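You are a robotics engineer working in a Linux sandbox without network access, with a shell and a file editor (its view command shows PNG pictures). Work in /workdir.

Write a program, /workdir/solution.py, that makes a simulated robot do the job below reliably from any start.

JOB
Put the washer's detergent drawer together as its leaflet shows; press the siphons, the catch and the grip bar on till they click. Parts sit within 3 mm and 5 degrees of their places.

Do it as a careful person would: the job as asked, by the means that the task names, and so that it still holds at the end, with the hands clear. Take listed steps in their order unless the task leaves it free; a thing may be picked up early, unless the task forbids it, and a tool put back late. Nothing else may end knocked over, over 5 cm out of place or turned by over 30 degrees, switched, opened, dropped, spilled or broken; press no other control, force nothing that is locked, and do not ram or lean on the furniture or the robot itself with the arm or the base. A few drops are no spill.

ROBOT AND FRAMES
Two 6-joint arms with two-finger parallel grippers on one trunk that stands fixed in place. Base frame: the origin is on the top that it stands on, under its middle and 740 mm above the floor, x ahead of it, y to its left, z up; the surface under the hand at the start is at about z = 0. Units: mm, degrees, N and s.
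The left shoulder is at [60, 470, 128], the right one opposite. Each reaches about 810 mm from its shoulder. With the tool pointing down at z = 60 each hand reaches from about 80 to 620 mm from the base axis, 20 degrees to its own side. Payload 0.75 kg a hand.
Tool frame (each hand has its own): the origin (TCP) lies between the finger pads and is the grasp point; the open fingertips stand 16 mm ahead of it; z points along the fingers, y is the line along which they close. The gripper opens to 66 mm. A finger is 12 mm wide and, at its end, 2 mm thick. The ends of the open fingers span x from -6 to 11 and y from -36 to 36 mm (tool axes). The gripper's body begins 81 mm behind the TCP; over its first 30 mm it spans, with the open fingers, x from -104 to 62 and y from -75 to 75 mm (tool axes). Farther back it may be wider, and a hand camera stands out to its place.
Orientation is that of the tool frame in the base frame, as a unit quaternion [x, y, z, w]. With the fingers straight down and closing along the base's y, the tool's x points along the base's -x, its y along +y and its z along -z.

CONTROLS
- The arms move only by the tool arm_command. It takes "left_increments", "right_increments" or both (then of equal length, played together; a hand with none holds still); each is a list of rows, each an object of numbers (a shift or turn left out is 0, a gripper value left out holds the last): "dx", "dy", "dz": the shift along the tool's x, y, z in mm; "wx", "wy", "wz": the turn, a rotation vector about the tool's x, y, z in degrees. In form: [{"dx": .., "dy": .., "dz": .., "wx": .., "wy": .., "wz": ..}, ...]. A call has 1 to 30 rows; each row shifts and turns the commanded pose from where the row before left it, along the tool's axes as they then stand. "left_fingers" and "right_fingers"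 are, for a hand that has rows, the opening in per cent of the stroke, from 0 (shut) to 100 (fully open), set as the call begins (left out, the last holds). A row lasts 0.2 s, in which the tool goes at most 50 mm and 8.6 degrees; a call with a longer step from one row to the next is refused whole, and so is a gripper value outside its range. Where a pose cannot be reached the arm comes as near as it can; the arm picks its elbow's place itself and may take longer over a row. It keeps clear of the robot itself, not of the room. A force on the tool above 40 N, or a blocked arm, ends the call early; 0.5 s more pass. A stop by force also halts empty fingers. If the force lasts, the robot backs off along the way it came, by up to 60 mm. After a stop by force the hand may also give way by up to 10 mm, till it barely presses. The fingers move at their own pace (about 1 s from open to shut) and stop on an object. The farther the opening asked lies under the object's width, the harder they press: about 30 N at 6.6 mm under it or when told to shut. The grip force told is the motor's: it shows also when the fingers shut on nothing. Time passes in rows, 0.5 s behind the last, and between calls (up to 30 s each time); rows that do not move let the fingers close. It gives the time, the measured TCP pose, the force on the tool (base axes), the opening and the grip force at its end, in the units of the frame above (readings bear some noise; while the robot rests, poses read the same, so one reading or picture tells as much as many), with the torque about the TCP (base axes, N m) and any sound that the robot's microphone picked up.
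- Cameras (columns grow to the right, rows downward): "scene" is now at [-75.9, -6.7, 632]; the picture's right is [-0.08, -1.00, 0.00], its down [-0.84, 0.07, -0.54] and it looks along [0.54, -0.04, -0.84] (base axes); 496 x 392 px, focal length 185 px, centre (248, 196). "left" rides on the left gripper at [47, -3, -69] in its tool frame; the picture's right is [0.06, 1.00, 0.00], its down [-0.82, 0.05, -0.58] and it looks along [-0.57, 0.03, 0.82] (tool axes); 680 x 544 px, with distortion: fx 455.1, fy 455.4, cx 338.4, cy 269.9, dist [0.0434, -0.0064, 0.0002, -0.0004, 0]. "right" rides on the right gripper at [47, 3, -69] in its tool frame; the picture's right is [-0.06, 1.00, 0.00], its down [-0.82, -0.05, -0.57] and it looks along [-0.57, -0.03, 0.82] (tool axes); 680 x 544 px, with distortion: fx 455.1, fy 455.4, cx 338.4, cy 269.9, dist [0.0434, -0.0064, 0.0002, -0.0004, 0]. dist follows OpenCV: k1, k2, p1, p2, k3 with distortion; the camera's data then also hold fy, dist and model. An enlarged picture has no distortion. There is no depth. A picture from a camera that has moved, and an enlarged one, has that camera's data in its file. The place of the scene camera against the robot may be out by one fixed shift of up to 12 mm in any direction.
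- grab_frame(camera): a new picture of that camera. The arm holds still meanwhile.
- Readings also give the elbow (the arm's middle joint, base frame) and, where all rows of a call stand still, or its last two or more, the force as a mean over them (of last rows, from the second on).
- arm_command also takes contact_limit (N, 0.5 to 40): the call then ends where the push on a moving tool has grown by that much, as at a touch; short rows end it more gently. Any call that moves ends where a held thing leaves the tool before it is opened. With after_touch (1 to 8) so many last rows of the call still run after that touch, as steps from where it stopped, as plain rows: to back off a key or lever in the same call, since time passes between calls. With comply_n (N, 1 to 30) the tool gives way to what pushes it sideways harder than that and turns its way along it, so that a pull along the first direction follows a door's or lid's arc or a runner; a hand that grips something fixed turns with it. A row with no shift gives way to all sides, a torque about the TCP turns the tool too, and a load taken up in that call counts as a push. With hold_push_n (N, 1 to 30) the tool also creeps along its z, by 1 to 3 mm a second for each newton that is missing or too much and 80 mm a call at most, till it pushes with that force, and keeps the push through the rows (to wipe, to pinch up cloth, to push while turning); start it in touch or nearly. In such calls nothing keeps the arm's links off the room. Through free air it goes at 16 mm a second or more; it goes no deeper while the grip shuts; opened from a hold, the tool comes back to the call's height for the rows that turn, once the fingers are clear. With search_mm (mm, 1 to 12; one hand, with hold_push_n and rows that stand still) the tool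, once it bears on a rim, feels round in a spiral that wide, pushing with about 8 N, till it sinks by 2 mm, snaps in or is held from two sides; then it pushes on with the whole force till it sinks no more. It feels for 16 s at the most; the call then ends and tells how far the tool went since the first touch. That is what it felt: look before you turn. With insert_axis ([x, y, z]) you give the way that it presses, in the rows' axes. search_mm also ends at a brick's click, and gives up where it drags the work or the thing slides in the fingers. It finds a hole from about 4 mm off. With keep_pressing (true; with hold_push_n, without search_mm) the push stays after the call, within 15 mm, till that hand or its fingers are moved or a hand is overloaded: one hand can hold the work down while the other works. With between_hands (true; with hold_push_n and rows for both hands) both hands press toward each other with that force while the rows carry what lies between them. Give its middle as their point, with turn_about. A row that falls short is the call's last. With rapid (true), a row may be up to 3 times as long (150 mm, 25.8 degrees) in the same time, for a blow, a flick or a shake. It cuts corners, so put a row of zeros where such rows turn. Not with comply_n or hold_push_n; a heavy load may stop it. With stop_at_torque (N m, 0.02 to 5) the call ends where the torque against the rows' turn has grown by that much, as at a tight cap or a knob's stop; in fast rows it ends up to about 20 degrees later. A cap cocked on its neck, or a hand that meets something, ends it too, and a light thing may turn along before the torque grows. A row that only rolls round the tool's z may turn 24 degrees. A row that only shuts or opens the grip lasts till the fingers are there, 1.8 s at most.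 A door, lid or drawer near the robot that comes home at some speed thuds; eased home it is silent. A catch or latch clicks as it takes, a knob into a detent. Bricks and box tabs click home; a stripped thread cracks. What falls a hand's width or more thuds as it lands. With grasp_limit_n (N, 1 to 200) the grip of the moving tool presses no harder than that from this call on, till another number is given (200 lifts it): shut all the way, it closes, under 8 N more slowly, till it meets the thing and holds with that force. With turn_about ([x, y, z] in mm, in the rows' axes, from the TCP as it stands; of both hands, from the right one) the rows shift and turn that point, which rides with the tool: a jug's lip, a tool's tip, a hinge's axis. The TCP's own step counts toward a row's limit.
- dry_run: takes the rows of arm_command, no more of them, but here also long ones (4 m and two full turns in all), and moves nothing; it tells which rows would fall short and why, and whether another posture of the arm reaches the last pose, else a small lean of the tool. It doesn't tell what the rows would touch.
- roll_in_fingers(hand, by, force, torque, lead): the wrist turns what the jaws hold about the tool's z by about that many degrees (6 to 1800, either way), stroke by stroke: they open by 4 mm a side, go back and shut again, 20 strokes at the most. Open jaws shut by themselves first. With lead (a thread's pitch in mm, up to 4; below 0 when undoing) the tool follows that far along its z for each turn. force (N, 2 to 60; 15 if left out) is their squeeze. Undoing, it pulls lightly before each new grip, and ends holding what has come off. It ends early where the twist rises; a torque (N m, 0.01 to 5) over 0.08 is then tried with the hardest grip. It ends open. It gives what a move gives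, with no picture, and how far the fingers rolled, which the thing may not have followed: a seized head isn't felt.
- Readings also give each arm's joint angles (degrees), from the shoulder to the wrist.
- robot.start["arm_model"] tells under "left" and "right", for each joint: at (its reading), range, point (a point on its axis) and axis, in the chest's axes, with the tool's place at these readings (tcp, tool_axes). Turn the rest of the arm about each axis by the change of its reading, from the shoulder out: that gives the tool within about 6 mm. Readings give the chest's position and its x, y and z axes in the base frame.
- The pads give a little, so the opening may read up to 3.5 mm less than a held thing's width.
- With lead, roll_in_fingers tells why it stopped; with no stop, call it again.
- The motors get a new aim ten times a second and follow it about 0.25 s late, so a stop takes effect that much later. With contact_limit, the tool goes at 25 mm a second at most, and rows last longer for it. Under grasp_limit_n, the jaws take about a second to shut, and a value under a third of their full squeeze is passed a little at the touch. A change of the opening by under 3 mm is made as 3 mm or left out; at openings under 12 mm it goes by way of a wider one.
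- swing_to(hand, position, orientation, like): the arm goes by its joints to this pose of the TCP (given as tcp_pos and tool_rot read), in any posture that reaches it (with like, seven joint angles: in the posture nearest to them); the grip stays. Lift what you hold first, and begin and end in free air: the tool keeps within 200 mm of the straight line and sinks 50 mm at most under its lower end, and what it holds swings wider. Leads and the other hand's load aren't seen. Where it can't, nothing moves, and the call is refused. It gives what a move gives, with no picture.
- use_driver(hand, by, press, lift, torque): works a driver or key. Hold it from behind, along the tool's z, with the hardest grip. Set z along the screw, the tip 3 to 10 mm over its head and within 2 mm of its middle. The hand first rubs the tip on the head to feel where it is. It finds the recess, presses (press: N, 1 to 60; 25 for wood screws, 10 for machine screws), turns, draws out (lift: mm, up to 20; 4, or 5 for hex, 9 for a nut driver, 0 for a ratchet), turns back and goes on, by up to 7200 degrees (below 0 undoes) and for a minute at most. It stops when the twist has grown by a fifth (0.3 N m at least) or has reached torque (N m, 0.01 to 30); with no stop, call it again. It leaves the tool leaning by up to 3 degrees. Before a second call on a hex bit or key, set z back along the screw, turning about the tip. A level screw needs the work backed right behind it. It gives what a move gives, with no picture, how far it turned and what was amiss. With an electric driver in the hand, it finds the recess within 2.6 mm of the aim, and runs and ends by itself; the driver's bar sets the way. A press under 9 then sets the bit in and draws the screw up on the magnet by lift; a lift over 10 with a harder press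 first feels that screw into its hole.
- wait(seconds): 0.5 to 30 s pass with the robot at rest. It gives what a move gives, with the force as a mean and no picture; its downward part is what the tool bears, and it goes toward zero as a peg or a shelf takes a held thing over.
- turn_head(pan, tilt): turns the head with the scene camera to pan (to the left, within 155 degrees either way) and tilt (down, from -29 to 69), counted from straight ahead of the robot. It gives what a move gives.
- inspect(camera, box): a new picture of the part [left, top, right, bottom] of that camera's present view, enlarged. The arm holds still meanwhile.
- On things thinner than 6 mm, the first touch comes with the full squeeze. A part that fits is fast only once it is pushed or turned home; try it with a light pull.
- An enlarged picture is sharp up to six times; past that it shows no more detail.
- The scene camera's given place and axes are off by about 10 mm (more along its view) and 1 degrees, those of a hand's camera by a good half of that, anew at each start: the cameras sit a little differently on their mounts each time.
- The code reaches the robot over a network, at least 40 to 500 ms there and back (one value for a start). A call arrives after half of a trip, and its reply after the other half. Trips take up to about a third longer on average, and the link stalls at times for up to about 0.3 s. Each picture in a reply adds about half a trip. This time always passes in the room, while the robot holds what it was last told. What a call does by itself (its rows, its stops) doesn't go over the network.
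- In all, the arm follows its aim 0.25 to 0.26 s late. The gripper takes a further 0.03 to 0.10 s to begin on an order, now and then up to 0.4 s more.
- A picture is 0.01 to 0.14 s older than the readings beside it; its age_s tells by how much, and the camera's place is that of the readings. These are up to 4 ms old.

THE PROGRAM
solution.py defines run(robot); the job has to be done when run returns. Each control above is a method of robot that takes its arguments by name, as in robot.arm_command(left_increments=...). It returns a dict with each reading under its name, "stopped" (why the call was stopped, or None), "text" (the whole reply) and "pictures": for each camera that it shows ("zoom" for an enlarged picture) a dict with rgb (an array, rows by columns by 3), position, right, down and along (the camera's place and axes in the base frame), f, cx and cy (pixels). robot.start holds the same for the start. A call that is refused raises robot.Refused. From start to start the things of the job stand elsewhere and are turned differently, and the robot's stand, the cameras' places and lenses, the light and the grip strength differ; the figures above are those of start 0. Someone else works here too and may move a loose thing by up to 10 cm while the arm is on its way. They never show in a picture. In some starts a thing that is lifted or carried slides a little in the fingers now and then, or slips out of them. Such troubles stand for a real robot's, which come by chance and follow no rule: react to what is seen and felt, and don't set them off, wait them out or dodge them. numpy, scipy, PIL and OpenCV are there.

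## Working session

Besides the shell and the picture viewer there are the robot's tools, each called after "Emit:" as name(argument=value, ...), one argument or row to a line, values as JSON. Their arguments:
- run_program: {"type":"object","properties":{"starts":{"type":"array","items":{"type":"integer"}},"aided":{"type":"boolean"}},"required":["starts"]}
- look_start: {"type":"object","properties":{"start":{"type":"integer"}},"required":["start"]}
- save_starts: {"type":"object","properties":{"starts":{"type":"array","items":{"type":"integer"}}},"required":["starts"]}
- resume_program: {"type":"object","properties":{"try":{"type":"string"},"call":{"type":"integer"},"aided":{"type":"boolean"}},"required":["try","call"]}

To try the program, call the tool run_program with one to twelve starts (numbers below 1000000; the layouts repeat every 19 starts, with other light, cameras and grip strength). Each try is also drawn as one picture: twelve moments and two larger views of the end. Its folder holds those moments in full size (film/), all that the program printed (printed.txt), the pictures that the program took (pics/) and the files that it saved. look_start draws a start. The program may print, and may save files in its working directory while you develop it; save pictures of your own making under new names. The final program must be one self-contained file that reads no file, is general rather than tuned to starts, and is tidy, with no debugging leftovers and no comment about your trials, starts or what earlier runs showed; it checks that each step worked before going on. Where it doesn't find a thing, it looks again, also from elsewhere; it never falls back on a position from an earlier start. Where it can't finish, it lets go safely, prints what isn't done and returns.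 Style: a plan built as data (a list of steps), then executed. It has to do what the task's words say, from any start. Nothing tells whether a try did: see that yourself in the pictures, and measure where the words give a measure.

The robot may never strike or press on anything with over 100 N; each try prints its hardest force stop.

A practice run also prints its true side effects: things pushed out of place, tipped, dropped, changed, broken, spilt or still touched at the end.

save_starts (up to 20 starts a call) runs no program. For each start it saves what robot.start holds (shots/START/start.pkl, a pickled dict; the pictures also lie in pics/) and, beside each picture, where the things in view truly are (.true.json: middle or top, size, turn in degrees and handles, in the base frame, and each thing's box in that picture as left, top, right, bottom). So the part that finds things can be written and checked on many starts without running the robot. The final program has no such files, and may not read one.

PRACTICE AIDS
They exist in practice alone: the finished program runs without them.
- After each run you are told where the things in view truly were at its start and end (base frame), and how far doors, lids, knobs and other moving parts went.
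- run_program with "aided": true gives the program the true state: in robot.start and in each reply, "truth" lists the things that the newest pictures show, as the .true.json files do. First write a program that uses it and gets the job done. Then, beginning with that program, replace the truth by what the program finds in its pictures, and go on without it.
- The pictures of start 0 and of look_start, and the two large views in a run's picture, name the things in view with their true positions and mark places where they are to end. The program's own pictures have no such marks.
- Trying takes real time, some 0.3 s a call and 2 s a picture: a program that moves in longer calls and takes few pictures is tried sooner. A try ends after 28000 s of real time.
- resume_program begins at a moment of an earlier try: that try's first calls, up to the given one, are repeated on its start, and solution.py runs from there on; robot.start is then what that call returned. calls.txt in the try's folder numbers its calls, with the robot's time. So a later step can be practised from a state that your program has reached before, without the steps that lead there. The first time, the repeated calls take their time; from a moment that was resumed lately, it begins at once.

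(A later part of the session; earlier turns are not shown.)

```bash
cd /workdir && ls dev && wc -l dev/[a-z]_*.py && cat dev/mk.sh && cat dev/full.txt && cat dev/devtail.txt
```

```text
a_geom.py
b_models.py
base0.py
bundle.py
c_vision.py
ck.py
d_arm.py
devtail.txt
drops.txt
e_arm.py
f_parts.py
full.txt
g_bench.py
h_grasp.py
i_hands.py
j_plan.py
jl.py
k0.py
lg.sh
loc9.pkl
loc9.py
loc9b.py
measure.py
mk.sh
mont.py
mounts.pkl
off.py
plan_test.txt
rep2.py
rep2d.py
rep2s.py
replay.py
show.py
sm.py
stats.py
sub.py
t_servo.txt
v0.py
   279 dev/a_geom.py
    79 dev/b_models.py
   375 dev/c_vision.py
   114 dev/d_arm.py
   267 dev/e_arm.py
   228 dev/f_parts.py
   409 dev/g_bench.py
   150 dev/h_grasp.py
   347 dev/i_hands.py
   102 dev/j_plan.py
  2350 total
#!/bin/bash
# usage: mk.sh experiment_file
cd /workdir; { echo "import os; os.environ['OPENBLAS_NUM_THREADS']='1'"; cat dev/[a-z]_*.py | sed 's/^def run(robot)/def real_run(robot)/'; cat dev/devtail.txt; cat $1; } > solution.py; python3 -c "import ast;ast.parse(open('/workdir/solution.py').read())"
def dev_run(robot):
    b = Bench(robot)
    if persist(b, Bench.survey):
        checkpoint(b, 'survey'); steps_from(b, 0)


# ======== DEV ========
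import pickle, time, sys, os, io, traceback
np.set_printoptions(precision=2, suppress=True, linewidth=200)
cv2.setNumThreads(1)
DEV = {'calls': 0, 'log': [], 'n': 0, 'f': None, 't': 0.0}
def say(*a):
    if DEV['f'] is None: DEV['f'] = open('dev.txt', 'w')
    print('[%d %.0fs]' % (DEV['calls'], DEV['t']), *a, file=DEV['f'], flush=True)
def fmt(v):
    if isinstance(v, (float, np.floating)): return '%.2f' % v
    if isinstance(v, np.ndarray): return '[' + ' '.join('%.1f' % x if abs(x) > 5 else '%.2f' % x for x in v.ravel()) + ']'
    if isinstance(v, (list, tuple)): return '(' + ' '.join(fmt(x) for x in v) + ')'
    return str(v)
def note(tag, view=None, things=(), **k):
    if view is not None:
        DEV['n'] += 1; tag = 'v%03d_%s' % (DEV['n'], tag)
        im = view.rgb.copy()
        for t in things:
            s = view.samples(t, DEV['bench'].things, 4, 2500)
            for u in view.project(apply(t.pose, s[:, 0]))[0]:
                cv2.circle(im, tuple((u * 16).round().astype(int)), 9, (255, 0, 0) if t.colour not in ('orange', 'brown') else (0, 255, 255), -1, cv2.LINE_AA, 4)
        cv2.imwrite(tag + '.jpg', im[::-1, ::-1, ::-1], [cv2.IMWRITE_JPEG_QUALITY, 88])
    say(tag, ' '.join('%s=%s' % (a, fmt(b)) for a, b in k.items()))
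class Spy:
    def __init__(s, robot): s.r = robot; s.start = robot.start; s.Refused = robot.Refused
    def __getattr__(s, name):
        f = getattr(s.r, name)
        def g(**k):
            r = f(**k); DEV['calls'] += 1; DEV['t'] = r.get('time_s', DEV['t'])
            b = DEV.get('bench')
            DEV['log'].append((DEV['calls'], name, k, {a: v for a, v in r.items() if a != 'pictures'}, b and [(a.aim, a.lag) for a in b.arms]))
            if r.get('stopped'): say('STOPPED', r['stopped'])
            if 'out of reach' in r.get('text', ''): say('STOPPED', [l for l in r['text'].split('\n') if 'out of reach' in l][0][55:])
            for l in r.get('text', '').split('\n'):
                if any(w in l.lower() for w in ('sound', 'click', 'thud', 'heard')): say('SOUND', l)
            return r
        return g
class Pick(pickle.Pickler):
    def persistent_id(s, o):
        if isinstance(o, Spy): return 'robot'
        if isinstance(o, type) and globals().get(o.__name__) is o and o.__name__ in OWN: return 'class ' + o.__name__
    def reducer_override(s, o):
        if isinstance(o, View): o.forget()
        if type(o).__name__ in OWN and not isinstance(o, type): return blank, (type(o).__name__,), o.__dict__
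        return NotImplemented
OWN = [n for n, v in list(globals().items()) if isinstance(v, type) and v.__module__ == __name__ and n not in ('Spy', 'Pick')]
def blank(name): return object.__new__(globals()[name])
Pick.persistent_id = lambda s, o: 'robot' if isinstance(o, Spy) else 'blank' if o is blank else None
class Unpick(pickle.Unpickler):
    def persistent_load(s, p): return blank if p == 'blank' else DEV['robot']
def checkpoint(bench, tag):
    say('CHECKPOINT', tag, 'call', DEV['calls'], 'cpu %.0f' % time.process_time())
    with open('ck_%s.pkl' % tag, 'wb') as f: Pick(f).dump((bench, DEV['calls'], DEV['n']))
    pickle.dump(DEV['log'], open('log.pkl', 'wb'))
def restore(path):
    bench, DEV['calls'], DEV['n'] = Unpick(open(path, 'rb')).load()
    fresh = make_parts()
    for n, p in bench.parts.items():
        for a in ('grasps', 'ups', 'turns', 'shape', 'stands'): setattr(p, a, getattr(fresh[n], a))
    DEV['bench'] = bench
    for p in bench.parts.values(): p.__dict__.setdefault('tried', [])
    if 'fixtures' not in bench.__dict__:
        bench.fixtures = [Thing("camera pole", Shape(rods=[rod(45, (0, 700))]), "any")] + [Thing("arm mount", Shape(rods=[rod(120, (0, 16), x, y), rod(62, (16, 180), x, y)]), "any") for x, y, _ in map(shoulder, SIDES)]
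        for f in bench.fixtures: f.pose = bench.pole.pose
    for a in bench.arms:
        a.__dict__.setdefault('hold', a.grip); a.__dict__.setdefault('clicked', False); a.__dict__.setdefault('held_gap', a.gap)
    for a in ('origin', 'errand'): bench.__dict__.setdefault(a, None)
    if bench.body.score == 0: bench.body.score = 1.0
    return bench
def steps_from(b, i, upto=10):
    for step in PLAN[i:upto]:
        say('STEP', step.part)
        ok = persist(b, do_step, step)
        if not ok: print('FAILED', step.part); say('FAILED', step.part); break
        checkpoint(b, step.part.replace(' ', '_'))
    persist(b, withdraw)
_insert = Fitting.insert
def _spy_insert(s): checkpoint(s.bench, 'held_%s_%d' % (s.part.name.replace(' ', '_'), DEV['calls'])); _insert(s)
Fitting.insert = _spy_insert
_init = Bench.__init__
def _spy_init(s, robot): _init(s, robot); DEV['bench'] = s
Bench.__init__ = _spy_init
def run(robot):
    DEV['robot'] = robot = Spy(robot)
    try: dev_run(robot)
    except Exception: say(traceback.format_exc()); print(traceback.format_exc()[-700:])
    pickle.dump(DEV['log'], open('log.pkl', 'wb'))
```

```bash
cd /workdir && cat dev/a_geom.py dev/b_models.py
```

```text
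"""Puts the washer's detergent drawer together, in the order of its leaflet.

Every part has a small model made of boxes and cylinders. The hand cameras fit these models to the
edges in their pictures; one hand carries a part while the other watches it from the side, and the
part is steered into its place on the drawer body by what both cameras measure.
Units are mm, degrees and N. Poses are 4 x 4 matrices.
"""
import itertools
from contextlib import suppress
from dataclasses import dataclass, field
from functools import cache, cached_property

import cv2
import numpy as np
from scipy.spatial import ConvexHull
from scipy.spatial.distance import cdist
from scipy.spatial.transform import Rotation

# ---------------------------------------------------------------- poses

X, Y, UP = np.eye(3)


def rot(vector):
    return cv2.Rodrigues(np.radians(np.asarray(vector, float)))[0]


def rot_x(angle):
    return rot([angle, 0, 0])


def rot_y(angle):
    return rot([0, angle, 0])


def rot_z(angle):
    return rot([0, 0, angle])


def rotvec(pose):
    return np.degrees(Rotation.from_matrix(pose[:3, :3]).as_rotvec())


def frame(point=(0, 0, 0), axes=None):
    pose = np.eye(4)
    pose[:3, 3] = point
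    if axes is not None:
        pose[:3, :3] = axes
    return pose


def inv(pose):
    return frame(-pose[:3, :3].T @ pose[:3, 3], pose[:3, :3].T)


def apply(pose, points):
    return np.asarray(points, float) @ pose[:3, :3].T + pose[:3, 3]


def unit(vector):
    vector = np.asarray(vector, float)
    return vector / (np.linalg.norm(vector, axis=-1, keepdims=True) + 1e-12)


def norm(vector):
    return float(np.linalg.norm(vector))


def shifted(pose, shift):
    return frame(shift) @ pose


def nudged(pose, twist, pivot=None):
    """The pose shifted by twist[:3] and turned by twist[3:] about a pivot (its origin if none)."""
    pivot = pose[:3, 3] if pivot is None else pivot
    turn = rot(twist[3:])
    return frame(turn @ (pose[:3, 3] - pivot) + pivot + twist[:3], turn @ pose[:3, :3])


def twist_between(start, end, pivot=None):
    """The twist with which `nudged` takes start to end."""
    pivot = start[:3, 3] if pivot is None else pivot
    motion = end @ inv(start)
    return np.r_[apply(motion, pivot) - pivot, rotvec(motion)]


def carried(pivot, point):
    """The matrix that takes a small twist about a pivot to the same motion about another point."""
    return np.block([[np.eye(3), np.radians(np.cross(np.eye(3), point - pivot)).T], [np.zeros((3, 3)), np.eye(3)]])


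def blend(start, end, share):
    return nudged(start, share * twist_between(start, end))


def angle_between(first, second):
    return float(np.degrees(np.arccos(np.clip(unit(first) @ unit(second), -1, 1))))


# ---------------------------------------------------------------- shapes

# An edge with a wider bevel than this shows only where it lies on the outline.
SHARP = 1.2


def box(x, y, z, bevel=0.0):
    """A box between the given (low, high) pairs; a single number is a width about zero."""
    spans = [(-s / 2, s / 2) if np.isscalar(s) else (min(s), max(s)) for s in (x, y, z)]
    return [s[0] for s in spans] + [s[1] for s in spans] + [bevel]


def rod(radius, z, x=0.0, y=0.0, chamfer=0.0):
    """An upright cylinder, with a chamfer round its top."""
    return [x, y, radius, z[0], z[1], chamfer]


def ring(radius, z, x=0.0, y=0.0, spacing=0.8):
    """Points and tangents of a level circle."""
    angles = np.linspace(0, 2 * np.pi, 4 * int(2 + np.pi * radius / spacing / 2), endpoint=False)
    out = np.stack([np.cos(angles), np.sin(angles), 0 * angles], 1)
    return out * radius + [x, y, z], np.cross(UP, out)


def line(start, end):
    """Points and tangents of a straight edge."""
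    shares = spread(0, 1, 1 / norm(end - start))
    return start + shares[:, None] * (end - start), np.tile(unit(end - start), (len(shares), 1))


def outline(x, y, z):
    """The edges of a level rectangle."""
    corners = np.array([[x[0], y[0], z], [x[1], y[0], z], [x[1], y[1], z], [x[0], y[1], z]], float)
    return [line(start, end) for start, end in zip(corners, np.roll(corners, -1, 0))]


def spread(low, high, spacing):
    count = max(1, int(round((high - low) / spacing)))
    return low + (np.arange(count) + 0.5) * (high - low) / count


class Shape:
    """A union of boxes and upright cylinders, with the edges that a camera can see on it."""

    def __init__(self, boxes=(), rods=(), marks=(), spacing=1.0):
        self.boxes = np.array(boxes, float).reshape(-1, 7)
        self.rods = np.array(rods, float).reshape(-1, 6)
        self.marks = marks
        self.spacing = spacing
        corners = [np.array(list(itertools.product(*zip(b[:3], b[3:6])))) for b in self.boxes]
        corners += [np.concatenate([ring(r, z, x, y, r / 2)[0] for z in (low, high)])
                    for x, y, r, low, high, _ in self.rods]
        self.splits = np.cumsum([len(hull) for hull in corners])[:-1]
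        self.corners = np.concatenate(corners)
        self.low, self.high = self.corners.min(0), self.corners.max(0)
        self.middle = (self.low + self.high) / 2
        self.radius = norm(self.high - self.middle)
        self.bounds = self if len(corners) == 1 else Shape([[*self.low, *self.high, 0]])
        self.creases = None

    def distance(self, points):
        """Signed distance of points from the surface."""
        best = np.full(len(points), np.inf)
        if len(self.boxes):
            over = np.maximum(self.boxes[:, :3] - points[:, None], points[:, None] - self.boxes[:, 3:6])
            outside = np.sqrt((np.maximum(over, 0) ** 2).sum(2))
            best = (outside + np.minimum(over.max(2), 0)).min(1)
        for x, y, radius, low, high, _ in self.rods:
            side = np.hypot(points[:, 0] - x, points[:, 1] - y) - radius
            end = np.maximum(low - points[:, 2], points[:, 2] - high)
            gap = np.hypot(np.maximum(side, 0), np.maximum(end, 0)) + np.minimum(np.maximum(side, end), 0)
            best = np.minimum(best, gap)
        return best

    def hides(self, points, eye, margin=-0.05):
        """Which points are hidden from the eye by this shape, grown by a margin."""
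        rays = (points - eye).astype(np.float32)
        rays[np.abs(rays) < 1e-6] = 1e-6
        hidden = np.zeros(len(points), bool)
        if len(self.boxes):
            enter, leave = np.float32(0), np.float32(1)
            for axis in range(3):
                step = 1 / rays[:, axis]
                low = np.outer((self.boxes[:, axis] - margin - eye[axis]).astype(np.float32), step)
                high = np.outer((self.boxes[:, axis + 3] + margin - eye[axis]).astype(np.float32), step)
                enter = np.maximum(enter, np.minimum(low, high))
                leave = np.minimum(leave, np.maximum(low, high))
            hidden |= (enter < leave).any(0)
        rays = rays.astype(float)
        for x, y, radius, low, high, chamfer in self.rods:
            offset = eye[:2] - [x, y]
            square, along = (rays[:, :2] ** 2).sum(1), rays[:, :2] @ offset
            root = np.sqrt(np.maximum(along ** 2 - square * (offset @ offset - (radius + margin) ** 2), 0))
            ends = np.outer([low - margin - eye[2], high - chamfer + margin - eye[2]], 1 / rays[:, 2])
            enter = np.maximum(np.maximum((-along - root) / square, ends.min(0)), 0)
            hidden |= enter < np.minimum(np.minimum((-along + root) / square, ends.max(0)), 1)
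        return hidden

    def raw_creases(self):
        """Rows of point, tangent, the two face normals and the bevel, along all edges of the solids."""
        rows = []

        def add(points, tangents, first, second, bevel):
            parts = [np.broadcast_to(part, points.shape) for part in (points, tangents, first, second)]
            rows.append(np.concatenate(parts + [np.full((len(points), 1), bevel)], 1))

        axes = np.eye(3)
        for b in self.boxes:
            for axis, one, two in itertools.product(range(3), (0, 1), (0, 1)):
                i, j = (axis + 1) % 3, (axis + 2) % 3
                steps = spread(b[axis] + b[6], b[axis + 3] - b[6], self.spacing)
                points = np.outer(steps, axes[axis]) + axes[i] * b[i + 3 * one] + axes[j] * b[j + 3 * two]
                add(points, axes[axis], axes[i] * (2 * one - 1), axes[j] * (2 * two - 1), b[6])
        for x, y, radius, low, high, chamfer in self.rods:
            for size, height, side in ((radius, low, -1), (radius - chamfer, high, 1)):
                points, tangents = ring(size, height, x, y)
                out = np.cross(tangents, UP)
                add(points, tangents, unit(out + UP) if chamfer and side > 0 else out, side * UP, 0)
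        return np.concatenate(rows)

    def free_creases(self, rows):
        """Which of these lie on an outer edge of the whole shape."""
        points, first, second = rows[:, :3], rows[:, 6:9], rows[:, 9:12]
        probes = (first + second, first - second, second - first)
        free = np.all([self.distance(points + 0.1 * probe) > 0 for probe in probes], 0)
        return free | (np.abs((first * second).sum(1)) > 0.5)

    def edges(self, eye):
        """Points, tangents and outward normals (zero off the outline) of the edges that face the eye."""
        if self.creases is None:
            rows = self.raw_creases()
            self.creases = rows[self.free_creases(rows)]
        points, tangents, first, second = np.split(self.creases[:, :12], 4, 1)
        sight = unit(eye - points)
        facing = np.stack([(first * sight).sum(1), (second * sight).sum(1)])
        rim = facing.min(0) < 0.03
        out = unit(np.cross(tangents, sight))
        out *= np.sign((out * (first + second)).sum(1))[:, None]
        rounding = np.where(rim[:, None], out, unit(first + second)) - first - second
        keep = (facing.max(0) > 0) & (rim | (self.creases[:, 12] < SHARP))
        found = [(points[keep], (rounding * self.creases[:, 12:])[keep], tangents[keep], (out * rim[:, None])[keep])]
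        for x, y, radius, low, high, chamfer in self.rods:
            offset = eye[:2] - [x, y]
            if norm(offset) > 1.5 * radius:
                heights = np.outer(spread(low, high - chamfer, 0.8), UP)
                for side in (-1, 1):
                    angle = np.arctan2(offset[1], offset[0]) + side * np.arccos(radius / norm(offset))
                    out = np.array([np.cos(angle), np.sin(angle), 0]) + 0 * heights
                    found.append((heights + [x, y, 0] + radius * out, 0 * out, UP + 0 * out, out))
        found += [(points, 0 * points, tangents, 0 * points) for points, tangents in self.marks]
        return [np.concatenate(part) for part in zip(*found)]

    @cache
    def skin(self, spacing):
        """Points spread over the surface."""
        points = []
        for b in self.boxes:
            steps = [np.linspace(b[i], b[i + 3], 2 + int((b[i + 3] - b[i]) / spacing)) for i in range(3)]
            grid = np.stack(np.meshgrid(*steps), -1).reshape(-1, 3)
            points.append(grid[((grid == b[:3]) | (grid == b[3:6])).any(1)])
        for x, y, radius, low, high, _ in self.rods:
            heights = np.linspace(low, high, 2 + int((high - low) / spacing))
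            points += [ring(radius, z, x, y, spacing)[0] for z in heights]
        return np.concatenate(points)


class Screen:
    """A convex piece of the robot, in a camera's frame, that hides what lies behind it."""

    def __init__(self, corners, margin):
        planes = np.unique(ConvexHull(corners).equations.round(5), axis=0)
        self.normals, self.limits = planes[:, :3], margin - planes[:, 3]

    def hides(self, points):
        rates = points @ self.normals.T
        shares = self.limits / np.where(np.abs(rates) < 1e-9, 1e-9, rates)
        enter = np.where(rates < 0, shares, 0).max(1, initial=0)
        return enter < np.where(rates >= 0, shares, 1).min(1, initial=1)


# ---------------------------------------------------------------- the parts
# A part's z points up and its x and y lie along the body's once it is fitted.

SIGNS = (-1, 1)
BOARD_TOP, MAT_TOP = 9.0, 11.0
BOARD_X, BOARD_Y = (-178, 158), (-400, 420)
RACKS = {"long divider": (-134.5, 0), "liquid flap": (-70, 310), "short divider": (-130, 310)}


def body_shape():
    """The drawer body: x across it, y along it toward the front panel, z up from its underside."""
    boxes = [box(132, 260, (0.5, 4), 0.6)]
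    for side in SIGNS:
        boxes += [box((62.9 * side, 66 * side), 260, (4, 52), 0.6),
                  box(125.8, (126.9 * side, 130 * side), (4, 52), 0.6),
                  box((38 * side, 42 * side), (130, 134), (0.5, 50), 0.9),
                  box((38 * side, 47.9 * side), (134, 137), (0.5, 50), 0.9)]
        boxes += [box((5 + 1.95 * way, 5 + 5.05 * way), (120.7 * side, 126.9 * side), (4, 48), 0.9) for way in SIGNS]
        boxes += [box((-62.9, -56.7), (y + 1.95 * side, y + 5.05 * side), (4, 48), 0.9) for y in (-45, 45)]
    boxes += [box((14, 56), (y - 1.5, y + 1.5), (4, 16), 0.9) for y in (110, 26, 20, -44)]
    boxes += [box((28, 42), (-97, -73), (4, 36), 0.9), box((32, 38), (-93, -77), (36, 48), 0.9)]
    strokes = [edge for y in (-84.8, -3.2, 3.2) for edge in outline((-37.5, -22), (y - 1.6, y + 1.6), 4.2)]
    return Shape(boxes, marks=strokes)


def board_shape():
    """The board with its mat, racks and pegs, from the table's top under the middle of the drawer."""
    boxes = [box(BOARD_X, BOARD_Y, (0, BOARD_TOP), 1.0), box(170, (-150, 175), (BOARD_TOP, MAT_TOP), 0.3)]
    for side, end in itertools.product(SIGNS, SIGNS):
        for (x, y), half in zip(RACKS.values(), (95, 20, 20)):
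            boxes.append(box((x + 2 * side, x + 10 * side), (y + end * half - 5, y + end * half + 5), (9, 23), 0.8))
    boxes += [box((45, 75), (241.5 + 8 * side, 241.5 + 16 * side), (9, 21), 0.8) for side in SIGNS]
    return Shape(boxes, [rod(4.4, (9, 23), x, -325, 1.0) for x in (-5, 85)], spacing=2.0)


def leaflet_shape():
    return Shape([box((0, 40), 420, (0, 306))], spacing=3.0)


def long_divider_shape():
    ribs = [box((-7.6, -1.5), (y + 1.95 * side, y + 5.05 * side), (0, 44), 0.9) for y in (-45, 45) for side in SIGNS]
    return Shape([box(3, 253, (0, 48), 0.6)] + ribs)


def plate_shape():
    return Shape([box(65.1, 3, (0, 48), 0.6), box(24, 3, (48, 62), 0.6)], spacing=0.7)


def cup_shape(length):
    boxes, half = [box(54, length, (0, 3), 0.6)], length / 2
    for side in SIGNS:
        end = ((half - 3) * side, half * side)
        boxes += [box((24 * side, 27 * side), length, (3, 42), 0.6), box(48, end, (3, 42), 0.6),
                  box(24, end, (42, 60), 0.6)]
    return Shape(boxes, [rod(8, (3, 6)), rod(5, (6, 38), chamfer=0.9)])


def siphon_shape():
    return Shape(rods=[rod(8.5, (0, 32)), rod(14, (32, 35)), rod(8, (35, 53), chamfer=1.6)],
                 marks=[ring(5.3, -0.01)], spacing=0.8)


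def catch_shape():
    return Shape([box(13, 23, (0, 13), 0.7), box(18, 32, (13, 24.3), 0.7)],
                 marks=outline((-3.7, 3.7), (-8.5, 8.5), -0.01), spacing=0.5)


def panel_shape():
    boxes = [box(152, 14, (0, 66), 2.5)]
    for side in SIGNS:
        boxes += [box((48.5 * side, 52 * side), (-11, -7), (0, 50), 0.6),
                  box((42.5 * side, 52 * side), (-14, -11), (0, 50), 0.6)]
    return Shape(boxes, [rod(3, (66, 74), 30 * side, 0, 1.0) for side in SIGNS])


def bar_shape():
    marks = outline((-45.01, 45.01), (-8.01, 8.01), 9.2) + [ring(3.4, -0.01, 30 * side) for side in SIGNS]
    return Shape([box(90, 16, (0, 9), 0.1), box(90, 16, (9, 15), 1.6)], marks=marks, spacing=0.7)
```

```bash
cd /workdir && cat dev/c_vision.py
```

```text
# ---------------------------------------------------------------- pictures and model fitting

# Each colour's hue (degrees), its half range, and its least saturation out of and in glare, after white balance.
HUES = {"blue": (212, 25, 0.30, 0.30), "green": (107, 32, 0.31, 0.17), "orange": (19.5, 12.5, 0.50, 0.40),
        "brown": (16.5, 12.5, 0.17, 0.17), "yellow": (50, 10, 0.56, 0.54)}
# The brightness from which on a pale colour counts, and how bluish it may look.
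GREYS = {"white": (70, 90, 0.02), "grey": (25, 45, 0.1)}
DIRECTIONS = 8
WORK_AREA = ((-330, 300), (-580, 580))


def ramp(value, low, high):
    return np.clip((value - low) / (high - low), 0, 1)


def in_front(corners, near=20.0):
    """Points that span the piece of a convex body, in a camera's frame, that lies before the camera."""
    ahead, behind = corners[corners[:, 2] >= near], corners[corners[:, 2] < near][:, None]
    if not len(behind):
        return ahead
    cuts = ahead + (behind - ahead) * (ahead[:, 2:] - near) / (ahead - behind)[..., 2:]
    return np.r_[ahead, cuts.reshape(-1, 3)]


@dataclass(eq=False)
class Thing:
    """Something on the table; its pose is in the world frame, and None while it is not found."""
    name: str
    shape: Shape
    colour: str = None
    pose: np.ndarray = None

    @property
    def middle(self):
        return apply(self.pose, self.shape.middle)


class View:
    """One undistorted picture, with the pose of its camera in the world frame."""

    def __init__(self, picture, pose, screens, balance):
        self.rgb = np.ascontiguousarray(picture["rgb"])
        self.f = float(picture["f"])
        self.centre = np.array([picture["cx"], picture["cy"]]) - 0.5
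        self.size = np.array(self.rgb.shape[1::-1])
        self.pose = self.told = pose
        self.screens = screens
        self.balance = np.float32(balance)
        self.score = 1.0
        self.cache = {}

    @cached_property
    def smooth(self):
        return cv2.GaussianBlur(self.rgb.astype(np.float32), (0, 0), 1.0) * self.balance

    @property
    def middle(self):
        return self.pose[:3, 3]

    def forget(self):
        """Frees the memory of all that was worked out from the picture."""
        self.cache = {}
        for name in ("smooth", "contrast", "off_table"):
            self.__dict__.pop(name, None)

    def project(self, points):
        local = apply(inv(self.pose), points)
        depth = np.maximum(local[..., 2], 1.0)
        return self.centre + self.f * local[..., :2] / depth[..., None], depth

    def inside(self, pixels, border=4):
        return ((pixels > border) & (pixels < self.size - 1 - border)).all(-1)

    def ground(self, pixel, height):
        """Where the ray through a pixel meets a level plane."""
        ray = self.pose[:3, :3] @ np.r_[(np.asarray(pixel) - self.centre) / self.f, 1]
        return self.middle + ray * (height - self.middle[2]) / min(ray[2], -1e-3)

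    def tint(self, colour, glare=False):
        """How much each pixel looks like that colour, from 0 to 1."""
        if (colour, glare) not in self.cache:
            hue, saturation, value = cv2.split(cv2.cvtColor(self.smooth, cv2.COLOR_RGB2HSV))
            if colour in HUES:
                middle, half, *leasts = HUES[colour]
                away = np.abs((hue - middle + 180) % 360 - 180)
                like = ramp(away - half, 3, -3) * ramp(saturation - leasts[glare], -0.06, 0.06)
                like *= ramp(value, 6, 14)
            else:
                dark, light, bluish = GREYS[colour]
                woody = (0.12 * ramp(value, 170, 120) + 0.2 * ramp(value, 100, 35)) * ramp(hue, 100, 70)
                glow = woody + bluish * ramp(np.abs(hue - 208), 40, 20)
                like = ramp(saturation - glow, 0.18, 0.11) * ramp(value, dark, light)
            self.cache[colour, glare] = like.astype(np.float32)
        return self.cache[colour, glare]

    @cached_property
    def contrast(self):
        """How sharply the brightness changes at each pixel, from 0 to 1."""
        level = np.log(self.smooth.mean(2) + 20)
        across, down = (cv2.Sobel(level, cv2.CV_32F, *order, scale=1 / 8) for order in ((1, 0), (0, 1)))
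        return ramp(np.hypot(across, down), 0.025, 0.07)

    @cached_property
    def off_table(self):
        """The pixels that show something beyond the work area."""
        mask = np.ones(self.size[::-1], np.uint8)
        grid = np.stack(np.meshgrid(*(np.linspace(*span, 40) for span in WORK_AREA), [0, 60]), -1).reshape(-1, 3)
        pixels, depth = self.project(grid)
        hull = cv2.convexHull(pixels[depth > 40].astype(np.int32))
        return cv2.fillConvexPoly(mask, hull, 0)

    def ridges(self, shrink):
        """Edge strength for each direction, in a picture shrunk by a whole factor."""
        if shrink not in self.cache:
            small = cv2.resize(self.smooth, None, fx=1 / shrink, fy=1 / shrink, interpolation=cv2.INTER_AREA)
            across, down = (cv2.Sobel(small, cv2.CV_32F, *order, scale=1 / 8) for order in ((1, 0), (0, 1)))
            xx, yy, xy = (across * across).mean(2), (down * down).mean(2), (across * down).mean(2)
            power = xx + yy
            strength = power / (power + 16) * np.sqrt(power / cv2.dilate(power + 1e-3, np.ones((3, 3))))
            twice = np.arctan2(2 * xy, xx - yy)
            maps = []
            for angle in np.arange(DIRECTIONS) * 2 * np.pi / DIRECTIONS:
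                layer = (strength * np.maximum(np.cos(twice - angle), 0) ** 2).astype(np.float32)
                maps.append(cv2.GaussianBlur(layer, (0, 0), 0.7) - 0.5 * cv2.blur(layer, (11, 11)))
            self.cache[shrink] = np.array(maps)
        return self.cache[shrink]

    def hidden(self, points, things):
        """Which world points lie behind the robot or one of these things."""
        hidden = np.zeros(len(points), bool)
        local = apply(inv(self.pose), points)
        for screen in self.screens:
            hidden |= screen.hides(local)
        for thing in things:
            back = inv(thing.pose)
            eye, open_ = apply(back, self.middle), np.flatnonzero(~hidden)
            own = apply(back, points[open_])
            near = thing.shape.bounds.hides(own, eye, 1.0)
            hidden[open_[near]] = thing.shape.hides(own[near], eye, 0.6)
        return hidden

    def samples(self, thing, others, step=6.0, most=900):
        """Rows of point, tangent and outward normal, in the thing's frame, along its visible edges."""
        eye = apply(inv(thing.pose), self.middle)
        points, rounding, tangents, outward = thing.shape.edges(eye)
        pixels, depth = self.project(apply(thing.pose, points))
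        keep = np.flatnonzero(self.inside(pixels) & (depth > 20))
        if len(keep):
            stride = max(step * np.median(depth[keep]) / self.f / thing.shape.spacing, len(keep) / most, 1)
            keep = keep[np.arange(0, len(keep) - 0.5, stride).astype(int)]
            keep = keep[~thing.shape.hides(points[keep], eye)]
            keep = keep[~self.hidden(apply(thing.pose, points[keep]), [o for o in others if o is not thing])]
        return np.stack([points + rounding, tangents, outward], 1)[keep]

    def normals(self, pose, samples):
        """Pixels of edge samples, the normals there (outward on an outline) and how well they show."""
        points = apply(pose, samples[:, 0])
        pixels, depth = self.project(points)
        along, out = (self.project(points + 0.1 * samples[:, i] @ pose[:3, :3].T)[0] - pixels for i in (1, 2))
        normals = unit(along)[:, ::-1] * [1, -1]
        normals[(normals * out).sum(1) < 0] *= -1
        return pixels, normals, ramp(np.linalg.norm(along, axis=1) * depth / (0.1 * self.f), 0.2, 0.4)

    def match(self, thing, samples, reach):
        """For each sample: its normal, how far off the likeliest edge lies along it, and its strength."""
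        pixels, normals, shown = self.normals(thing.pose, samples)
        steps = np.arange(-int(reach) - 3, int(reach) + 4)
        line = (pixels[:, None] + steps[:, None] * normals[:, None]).astype(np.float32)
        sideways = (2.5 * normals[:, None, ::-1] * [1, -1]).astype(np.float32)
        profile = sum(cv2.remap(self.smooth, line + side * sideways, None, cv2.INTER_LINEAR,
                                borderMode=cv2.BORDER_REPLICATE) for side in (-1, 0, 1)) / 3
        slope = np.sqrt(((profile[:, 3:-1] - profile[:, 1:-3]) ** 2).mean(2)) / 2
        before, middle, after = slope[:, :-2], slope[:, 1:-1], slope[:, 2:]
        strength = middle ** 2 / (middle ** 2 + 2.5 ** 2) * ((middle >= before) & (middle > after))
        rim = np.abs(samples[:, 2]).sum(1) > 0
        if thing.colour in {*HUES, *GREYS}:
            tint = cv2.remap(self.tint(thing.colour, glare=True), line, None, cv2.INTER_LINEAR)
            inner, outer = np.maximum(tint[:, :-6], tint[:, 1:-5]), tint[:, 6:]
            own = np.where(rim[:, None], inner, np.minimum(inner, outer))
            strength = strength * (0.1 + 0.9 * own)
        offsets = steps[3:-3]
        best = (strength * np.exp(-0.5 * (offsets / (0.6 * reach)) ** 2)).argmax(1)
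        index = np.arange(len(best)), best
        curve = np.minimum(before[index] - 2 * middle[index] + after[index], -1e-6)
        offset = offsets[best] + np.clip(0.5 * (before[index] - after[index]) / curve, -0.5, 0.5)
        return normals, offset, strength[index] * shown, np.where(rim, 1.0, 0.5) * shown

    def gradient(self, points, normals):
        """How many pixels along its normal each point moves for a millimetre along the world's axes."""
        local = apply(inv(self.pose), points)
        rows = np.c_[normals, -(normals * local[:, :2]).sum(1) / local[:, 2]] * self.f / local[:, 2:]
        return rows @ self.pose[:3, :3].T, float(np.median(self.f / local[:, 2]))

    def silhouette(self, shape, pose, scale=1.0, corner=(0, 0), size=None):
        """The mask of a shape in the picture, or in a scaled cut from it."""
        size = self.size if size is None else size
        mask = np.zeros((int(size[1]), int(size[0])), np.uint8)
        for hull in map(in_front, np.split(apply(inv(self.pose) @ pose, shape.corners), shape.splits)):
            if len(hull):
                pixels = (self.centre + self.f * hull[:, :2] / hull[:, 2:] - corner + 0.5) * scale - 0.5
                cv2.fillConvexPoly(mask, cv2.convexHull((pixels * 8).round().astype(np.int32)), 1, shift=3)
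        return mask

    def robot_mask(self):
        if "robot" not in self.cache:
            grid = np.stack(np.meshgrid(*(np.arange(2, side, 4) for side in self.size)), -1)
            rays = np.c_[(grid.reshape(-1, 2) - self.centre) / self.f, np.ones(grid.size // 2)]
            mask = np.any([screen.hides(rays * 900) for screen in self.screens], 0).reshape(grid.shape[:2])
            mask = cv2.dilate(mask.astype(np.uint8), np.ones((3, 3)))
            self.cache["robot"] = cv2.resize(mask, tuple(self.size.tolist()), interpolation=cv2.INTER_NEAREST)
        return self.cache["robot"]


def doubt(shift, turn):
    """The covariance of a pose that is known to so many mm and degrees."""
    return np.diag(np.r_[np.broadcast_to(shift, 3), np.broadcast_to(turn, 3)].astype(float) ** 2)


@dataclass
class Fit:
    """The share of each (view, thing)'s edges that the picture bears out, and what doubt is left."""
    support: dict
    counts: dict
    covariance: dict

    def score(self, *members):
        pairs = [pair for pair in self.support if all(member in pair for member in members)]
        return sum(self.support[p] * self.counts[p] for p in pairs) / (sum(self.counts[p] for p in pairs) + 8)


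def expectations(priors, slots, riders):
    """The normal equations that draw each item toward its expected pose."""
    matrix, vector = np.zeros((6 * len(slots),) * 2), np.zeros(6 * len(slots))
    for item, (expected, covariance) in priors.items():
        rows = np.eye(len(vector))[slots[item]]
        if item in riders:
            expected = riders[item].pose @ expected
            rows[:, slots[riders[item]]] = -carried(riders[item].middle, item.middle)
        weighted = rows.T @ np.linalg.inv(covariance)
        matrix += weighted @ rows
        vector += weighted @ twist_between(item.pose, expected, item.middle)
    return matrix, vector


def fit(pairs, priors, others, reaches=(8, 6, 4, 3, 2.5), riders=()):
    """Moves the views and things in `priors` (each with its expected pose and covariance) till the
    edges of the (view, thing) pairs lie on those in the pictures. `others` may hide them.
    `riders` maps a thing to the view or thing in whose frame its expected pose is given."""
    slots = {item: slice(6 * i, 6 * i + 6) for i, item in enumerate(priors)}
    samples, result = {}, Fit({}, {}, {})
    for round_, reach in enumerate(reaches):
        blocks = []
        for view, thing in pairs:
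            if round_ % 3 == 0:
                samples[view, thing] = view.samples(thing, others, 6 if round_ else 8)
            found = samples[view, thing]
            if len(found) < 4:
                continue
            normals, offset, strength, worth = view.match(thing, found, reach)
            points = apply(thing.pose, found[:, 0])
            gradient, scale = view.gradient(points, normals)
            rows = np.zeros((len(found), 6 * len(priors)))
            for item, sign in ((thing, 1), (view, -1)):
                if item in slots:
                    rows[:, slots[item]] = sign * np.c_[gradient, np.radians(np.cross(points - item.middle, gradient))]
            noise = float(np.hypot(0.5, 0.12 * scale))
            blocks.append((rows, offset, strength * worth * min(1, 60 / len(found) + 0.1) / noise ** 2, noise))
            hits = np.minimum(1.3 * strength, 1) * np.exp(-0.5 * (offset / (1.6 * noise + 0.4)) ** 2)
            result.support[view, thing] = float(hits @ worth / (worth.sum() + 1e-6))
            result.counts[view, thing] = len(found)
        step, expected = np.zeros(6 * len(priors)), expectations(priors, slots, riders)
        for tighten in (2.5, 3.5, 4.5):
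            matrix, vector = expected
            for rows, offset, weight, noise in blocks:
                width = max(reach / tighten, 1.3 * noise)
                weight = weight * min(1, (2 * noise / width) ** 2) / (1 + ((offset - rows @ step) / width) ** 2) ** 1.5
                matrix = matrix + rows.T @ (rows * weight[:, None])
                vector = vector + rows.T @ (weight * offset)
            step = np.linalg.solve(matrix, vector)
        for item, slot in slots.items():
            item.pose = nudged(item.pose, step[slot], item.middle)
    covariance = np.linalg.inv(matrix)
    result.covariance = {item: covariance[slot, slot] for item, slot in slots.items()}
    return result


def fit_widely(pairs, priors, others, riders, groups):
    """Like `fit`. Where the pictures bear out a group of views and things poorly, it tries again with that
    group shifted to all sides by each of its distances."""
    def attempt(poses):
        for item, pose in poses.items():
            item.pose = pose
        return fit(pairs, priors, others, (5, 4, 3), riders), {item: item.pose for item in priors}

    best, poses = attempt({})
    pairs = list(best.support)
    for group, distances in groups:
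        for distance, way in itertools.product(distances, (Y, -Y, X, -X)):
            across = [pair for pair in best.support if (pair[0] in group) != (pair[1] in group)]
            if any(best.support[pair] < 0.6 and best.counts[pair] > 50 for pair in across):
                DEV['hops']=DEV.get('hops',0)+1
                trial = attempt({item: shifted(pose, distance * way * (item in group)) for item, pose in poses.items()})
                if trial[0].score() > best.score() + 0.01:
                    best, poses = trial
    for item, pose in poses.items():
        item.pose = pose


def sweep(view, things, others, motions, reach, keep=3):
    """Tries rigid motions of the things, each with all shifts across the picture up to `reach` pixels.
    Returns the best few as (motion, shift in pixels)."""
    shrink = 2 if reach < 50 else 3 if reach < 110 else 4
    half = int(reach / shrink) + 1
    maps = np.pad(view.ridges(shrink), ((0, 0), (half, half), (half, half)))
    windows = np.lib.stride_tricks.sliding_window_view(maps, (2 * half + 1,) * 2, (1, 2))
    found = [view.samples(thing, others, 8, 500) for thing in things]
    world = np.concatenate([np.stack([apply(t.pose, s[:, 0]), s[:, 1] @ t.pose[:3, :3].T, 0 * s[:, 2]], 1)
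                            for t, s in zip(things, found)])
    world = world[::1 + len(world) // 350]
    if len(world) < 8:
        return []
    offsets = np.arange(-half, half + 1)
    nearness = 1 - 0.12 * (offsets[:, None] ** 2 + offsets ** 2) / half ** 2
    peaks = []
    for motion in motions:
        pixels, normals, shown = view.normals(motion, world)
        use = view.inside(pixels) & (shown > 0.5)
        cells = ((pixels[use] + 0.5) / shrink).astype(int)
        bins = (np.arctan2(normals[use, 1], normals[use, 0]) / np.pi * DIRECTIONS).round().astype(int) % DIRECTIONS
        share = 1 / np.sqrt(np.bincount(bins, minlength=DIRECTIONS)[bins] + 5.0)
        score = np.tensordot((share / (share.sum() + 1)).astype(np.float32),
                             windows[bins, cells[:, 1], cells[:, 0]], 1) * nearness
        for _ in range(2):
            row, column = np.unravel_index(score.argmax(), score.shape)
            peaks.append((score[row, column], motion, shrink * np.array([column - half, row - half], float)))
            score[max(row - 2, 0):row + 3, max(column - 2, 0):column + 3] = -1
    peaks.sort(key=lambda peak: -peak[0])
    chosen, seen = [], []
    for _, motion, shift in peaks:
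        pixels = view.project(apply(motion, world[::8, 0]))[0] + shift
        if all(np.abs(pixels - other).mean() > 1.2 * shrink for other in seen):
            seen.append(pixels)
            chosen.append((motion, shift))
        if len(chosen) == keep:
            break
    return chosen


def pan(view, point, shift):
    """The turn about the camera that moves a point's image by so many pixels."""
    pixel = view.project(point)[0]
    start, end = (unit(view.pose[:3, :3] @ np.r_[(p - view.centre) / view.f, 1]) for p in (pixel, pixel + shift))
    return nudged(np.eye(4), np.r_[0, 0, 0, np.degrees(np.cross(start, end))], view.middle)


def place_camera(view, landmarks, others, covariance, slides=(np.eye(4),)):
    """Finds a camera's pose from the landmarks in its picture, given the doubt about it and the motions
    that they may have made. Returns the fit."""
    expected = view.pose
    shift, turn = (float(np.sqrt(np.linalg.eigvalsh(part)[-1])) for part in (covariance[:3, :3], covariance[3:, 3:]))
    aim = view.ground(view.size / 2, 30)
    axis = unit(aim - view.middle)
    steps = int(turn / 0.6)
    motions = [nudged(slide, np.r_[0, 0, 0, axis * roll], aim)
               for roll in np.linspace(-2 * turn, 2 * turn, 2 * steps + 1) * (steps > 0) for slide in slides]
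    reach = min(170, 2 * view.f * (np.radians(turn) + shift / norm(aim - view.middle)) + 6)
    starts = [inv(pan(view, aim, pixels) @ motion) @ expected
              for motion, pixels in sweep(view, landmarks, others, motions, reach, 2 + int(turn) + len(slides) // 4)]
    results = []
    for view.pose in starts or [expected]:
        result = fit([(view, thing) for thing in landmarks], {view: (expected, covariance)}, others,
                     (14, 10, 8, 6, 4, 3, 2.5) if turn > 1.5 else (8, 6, 4, 3))
        results.append((result, view.pose))
    result, view.pose = max(results, key=lambda entry: entry[0].score(view))
    return result
```

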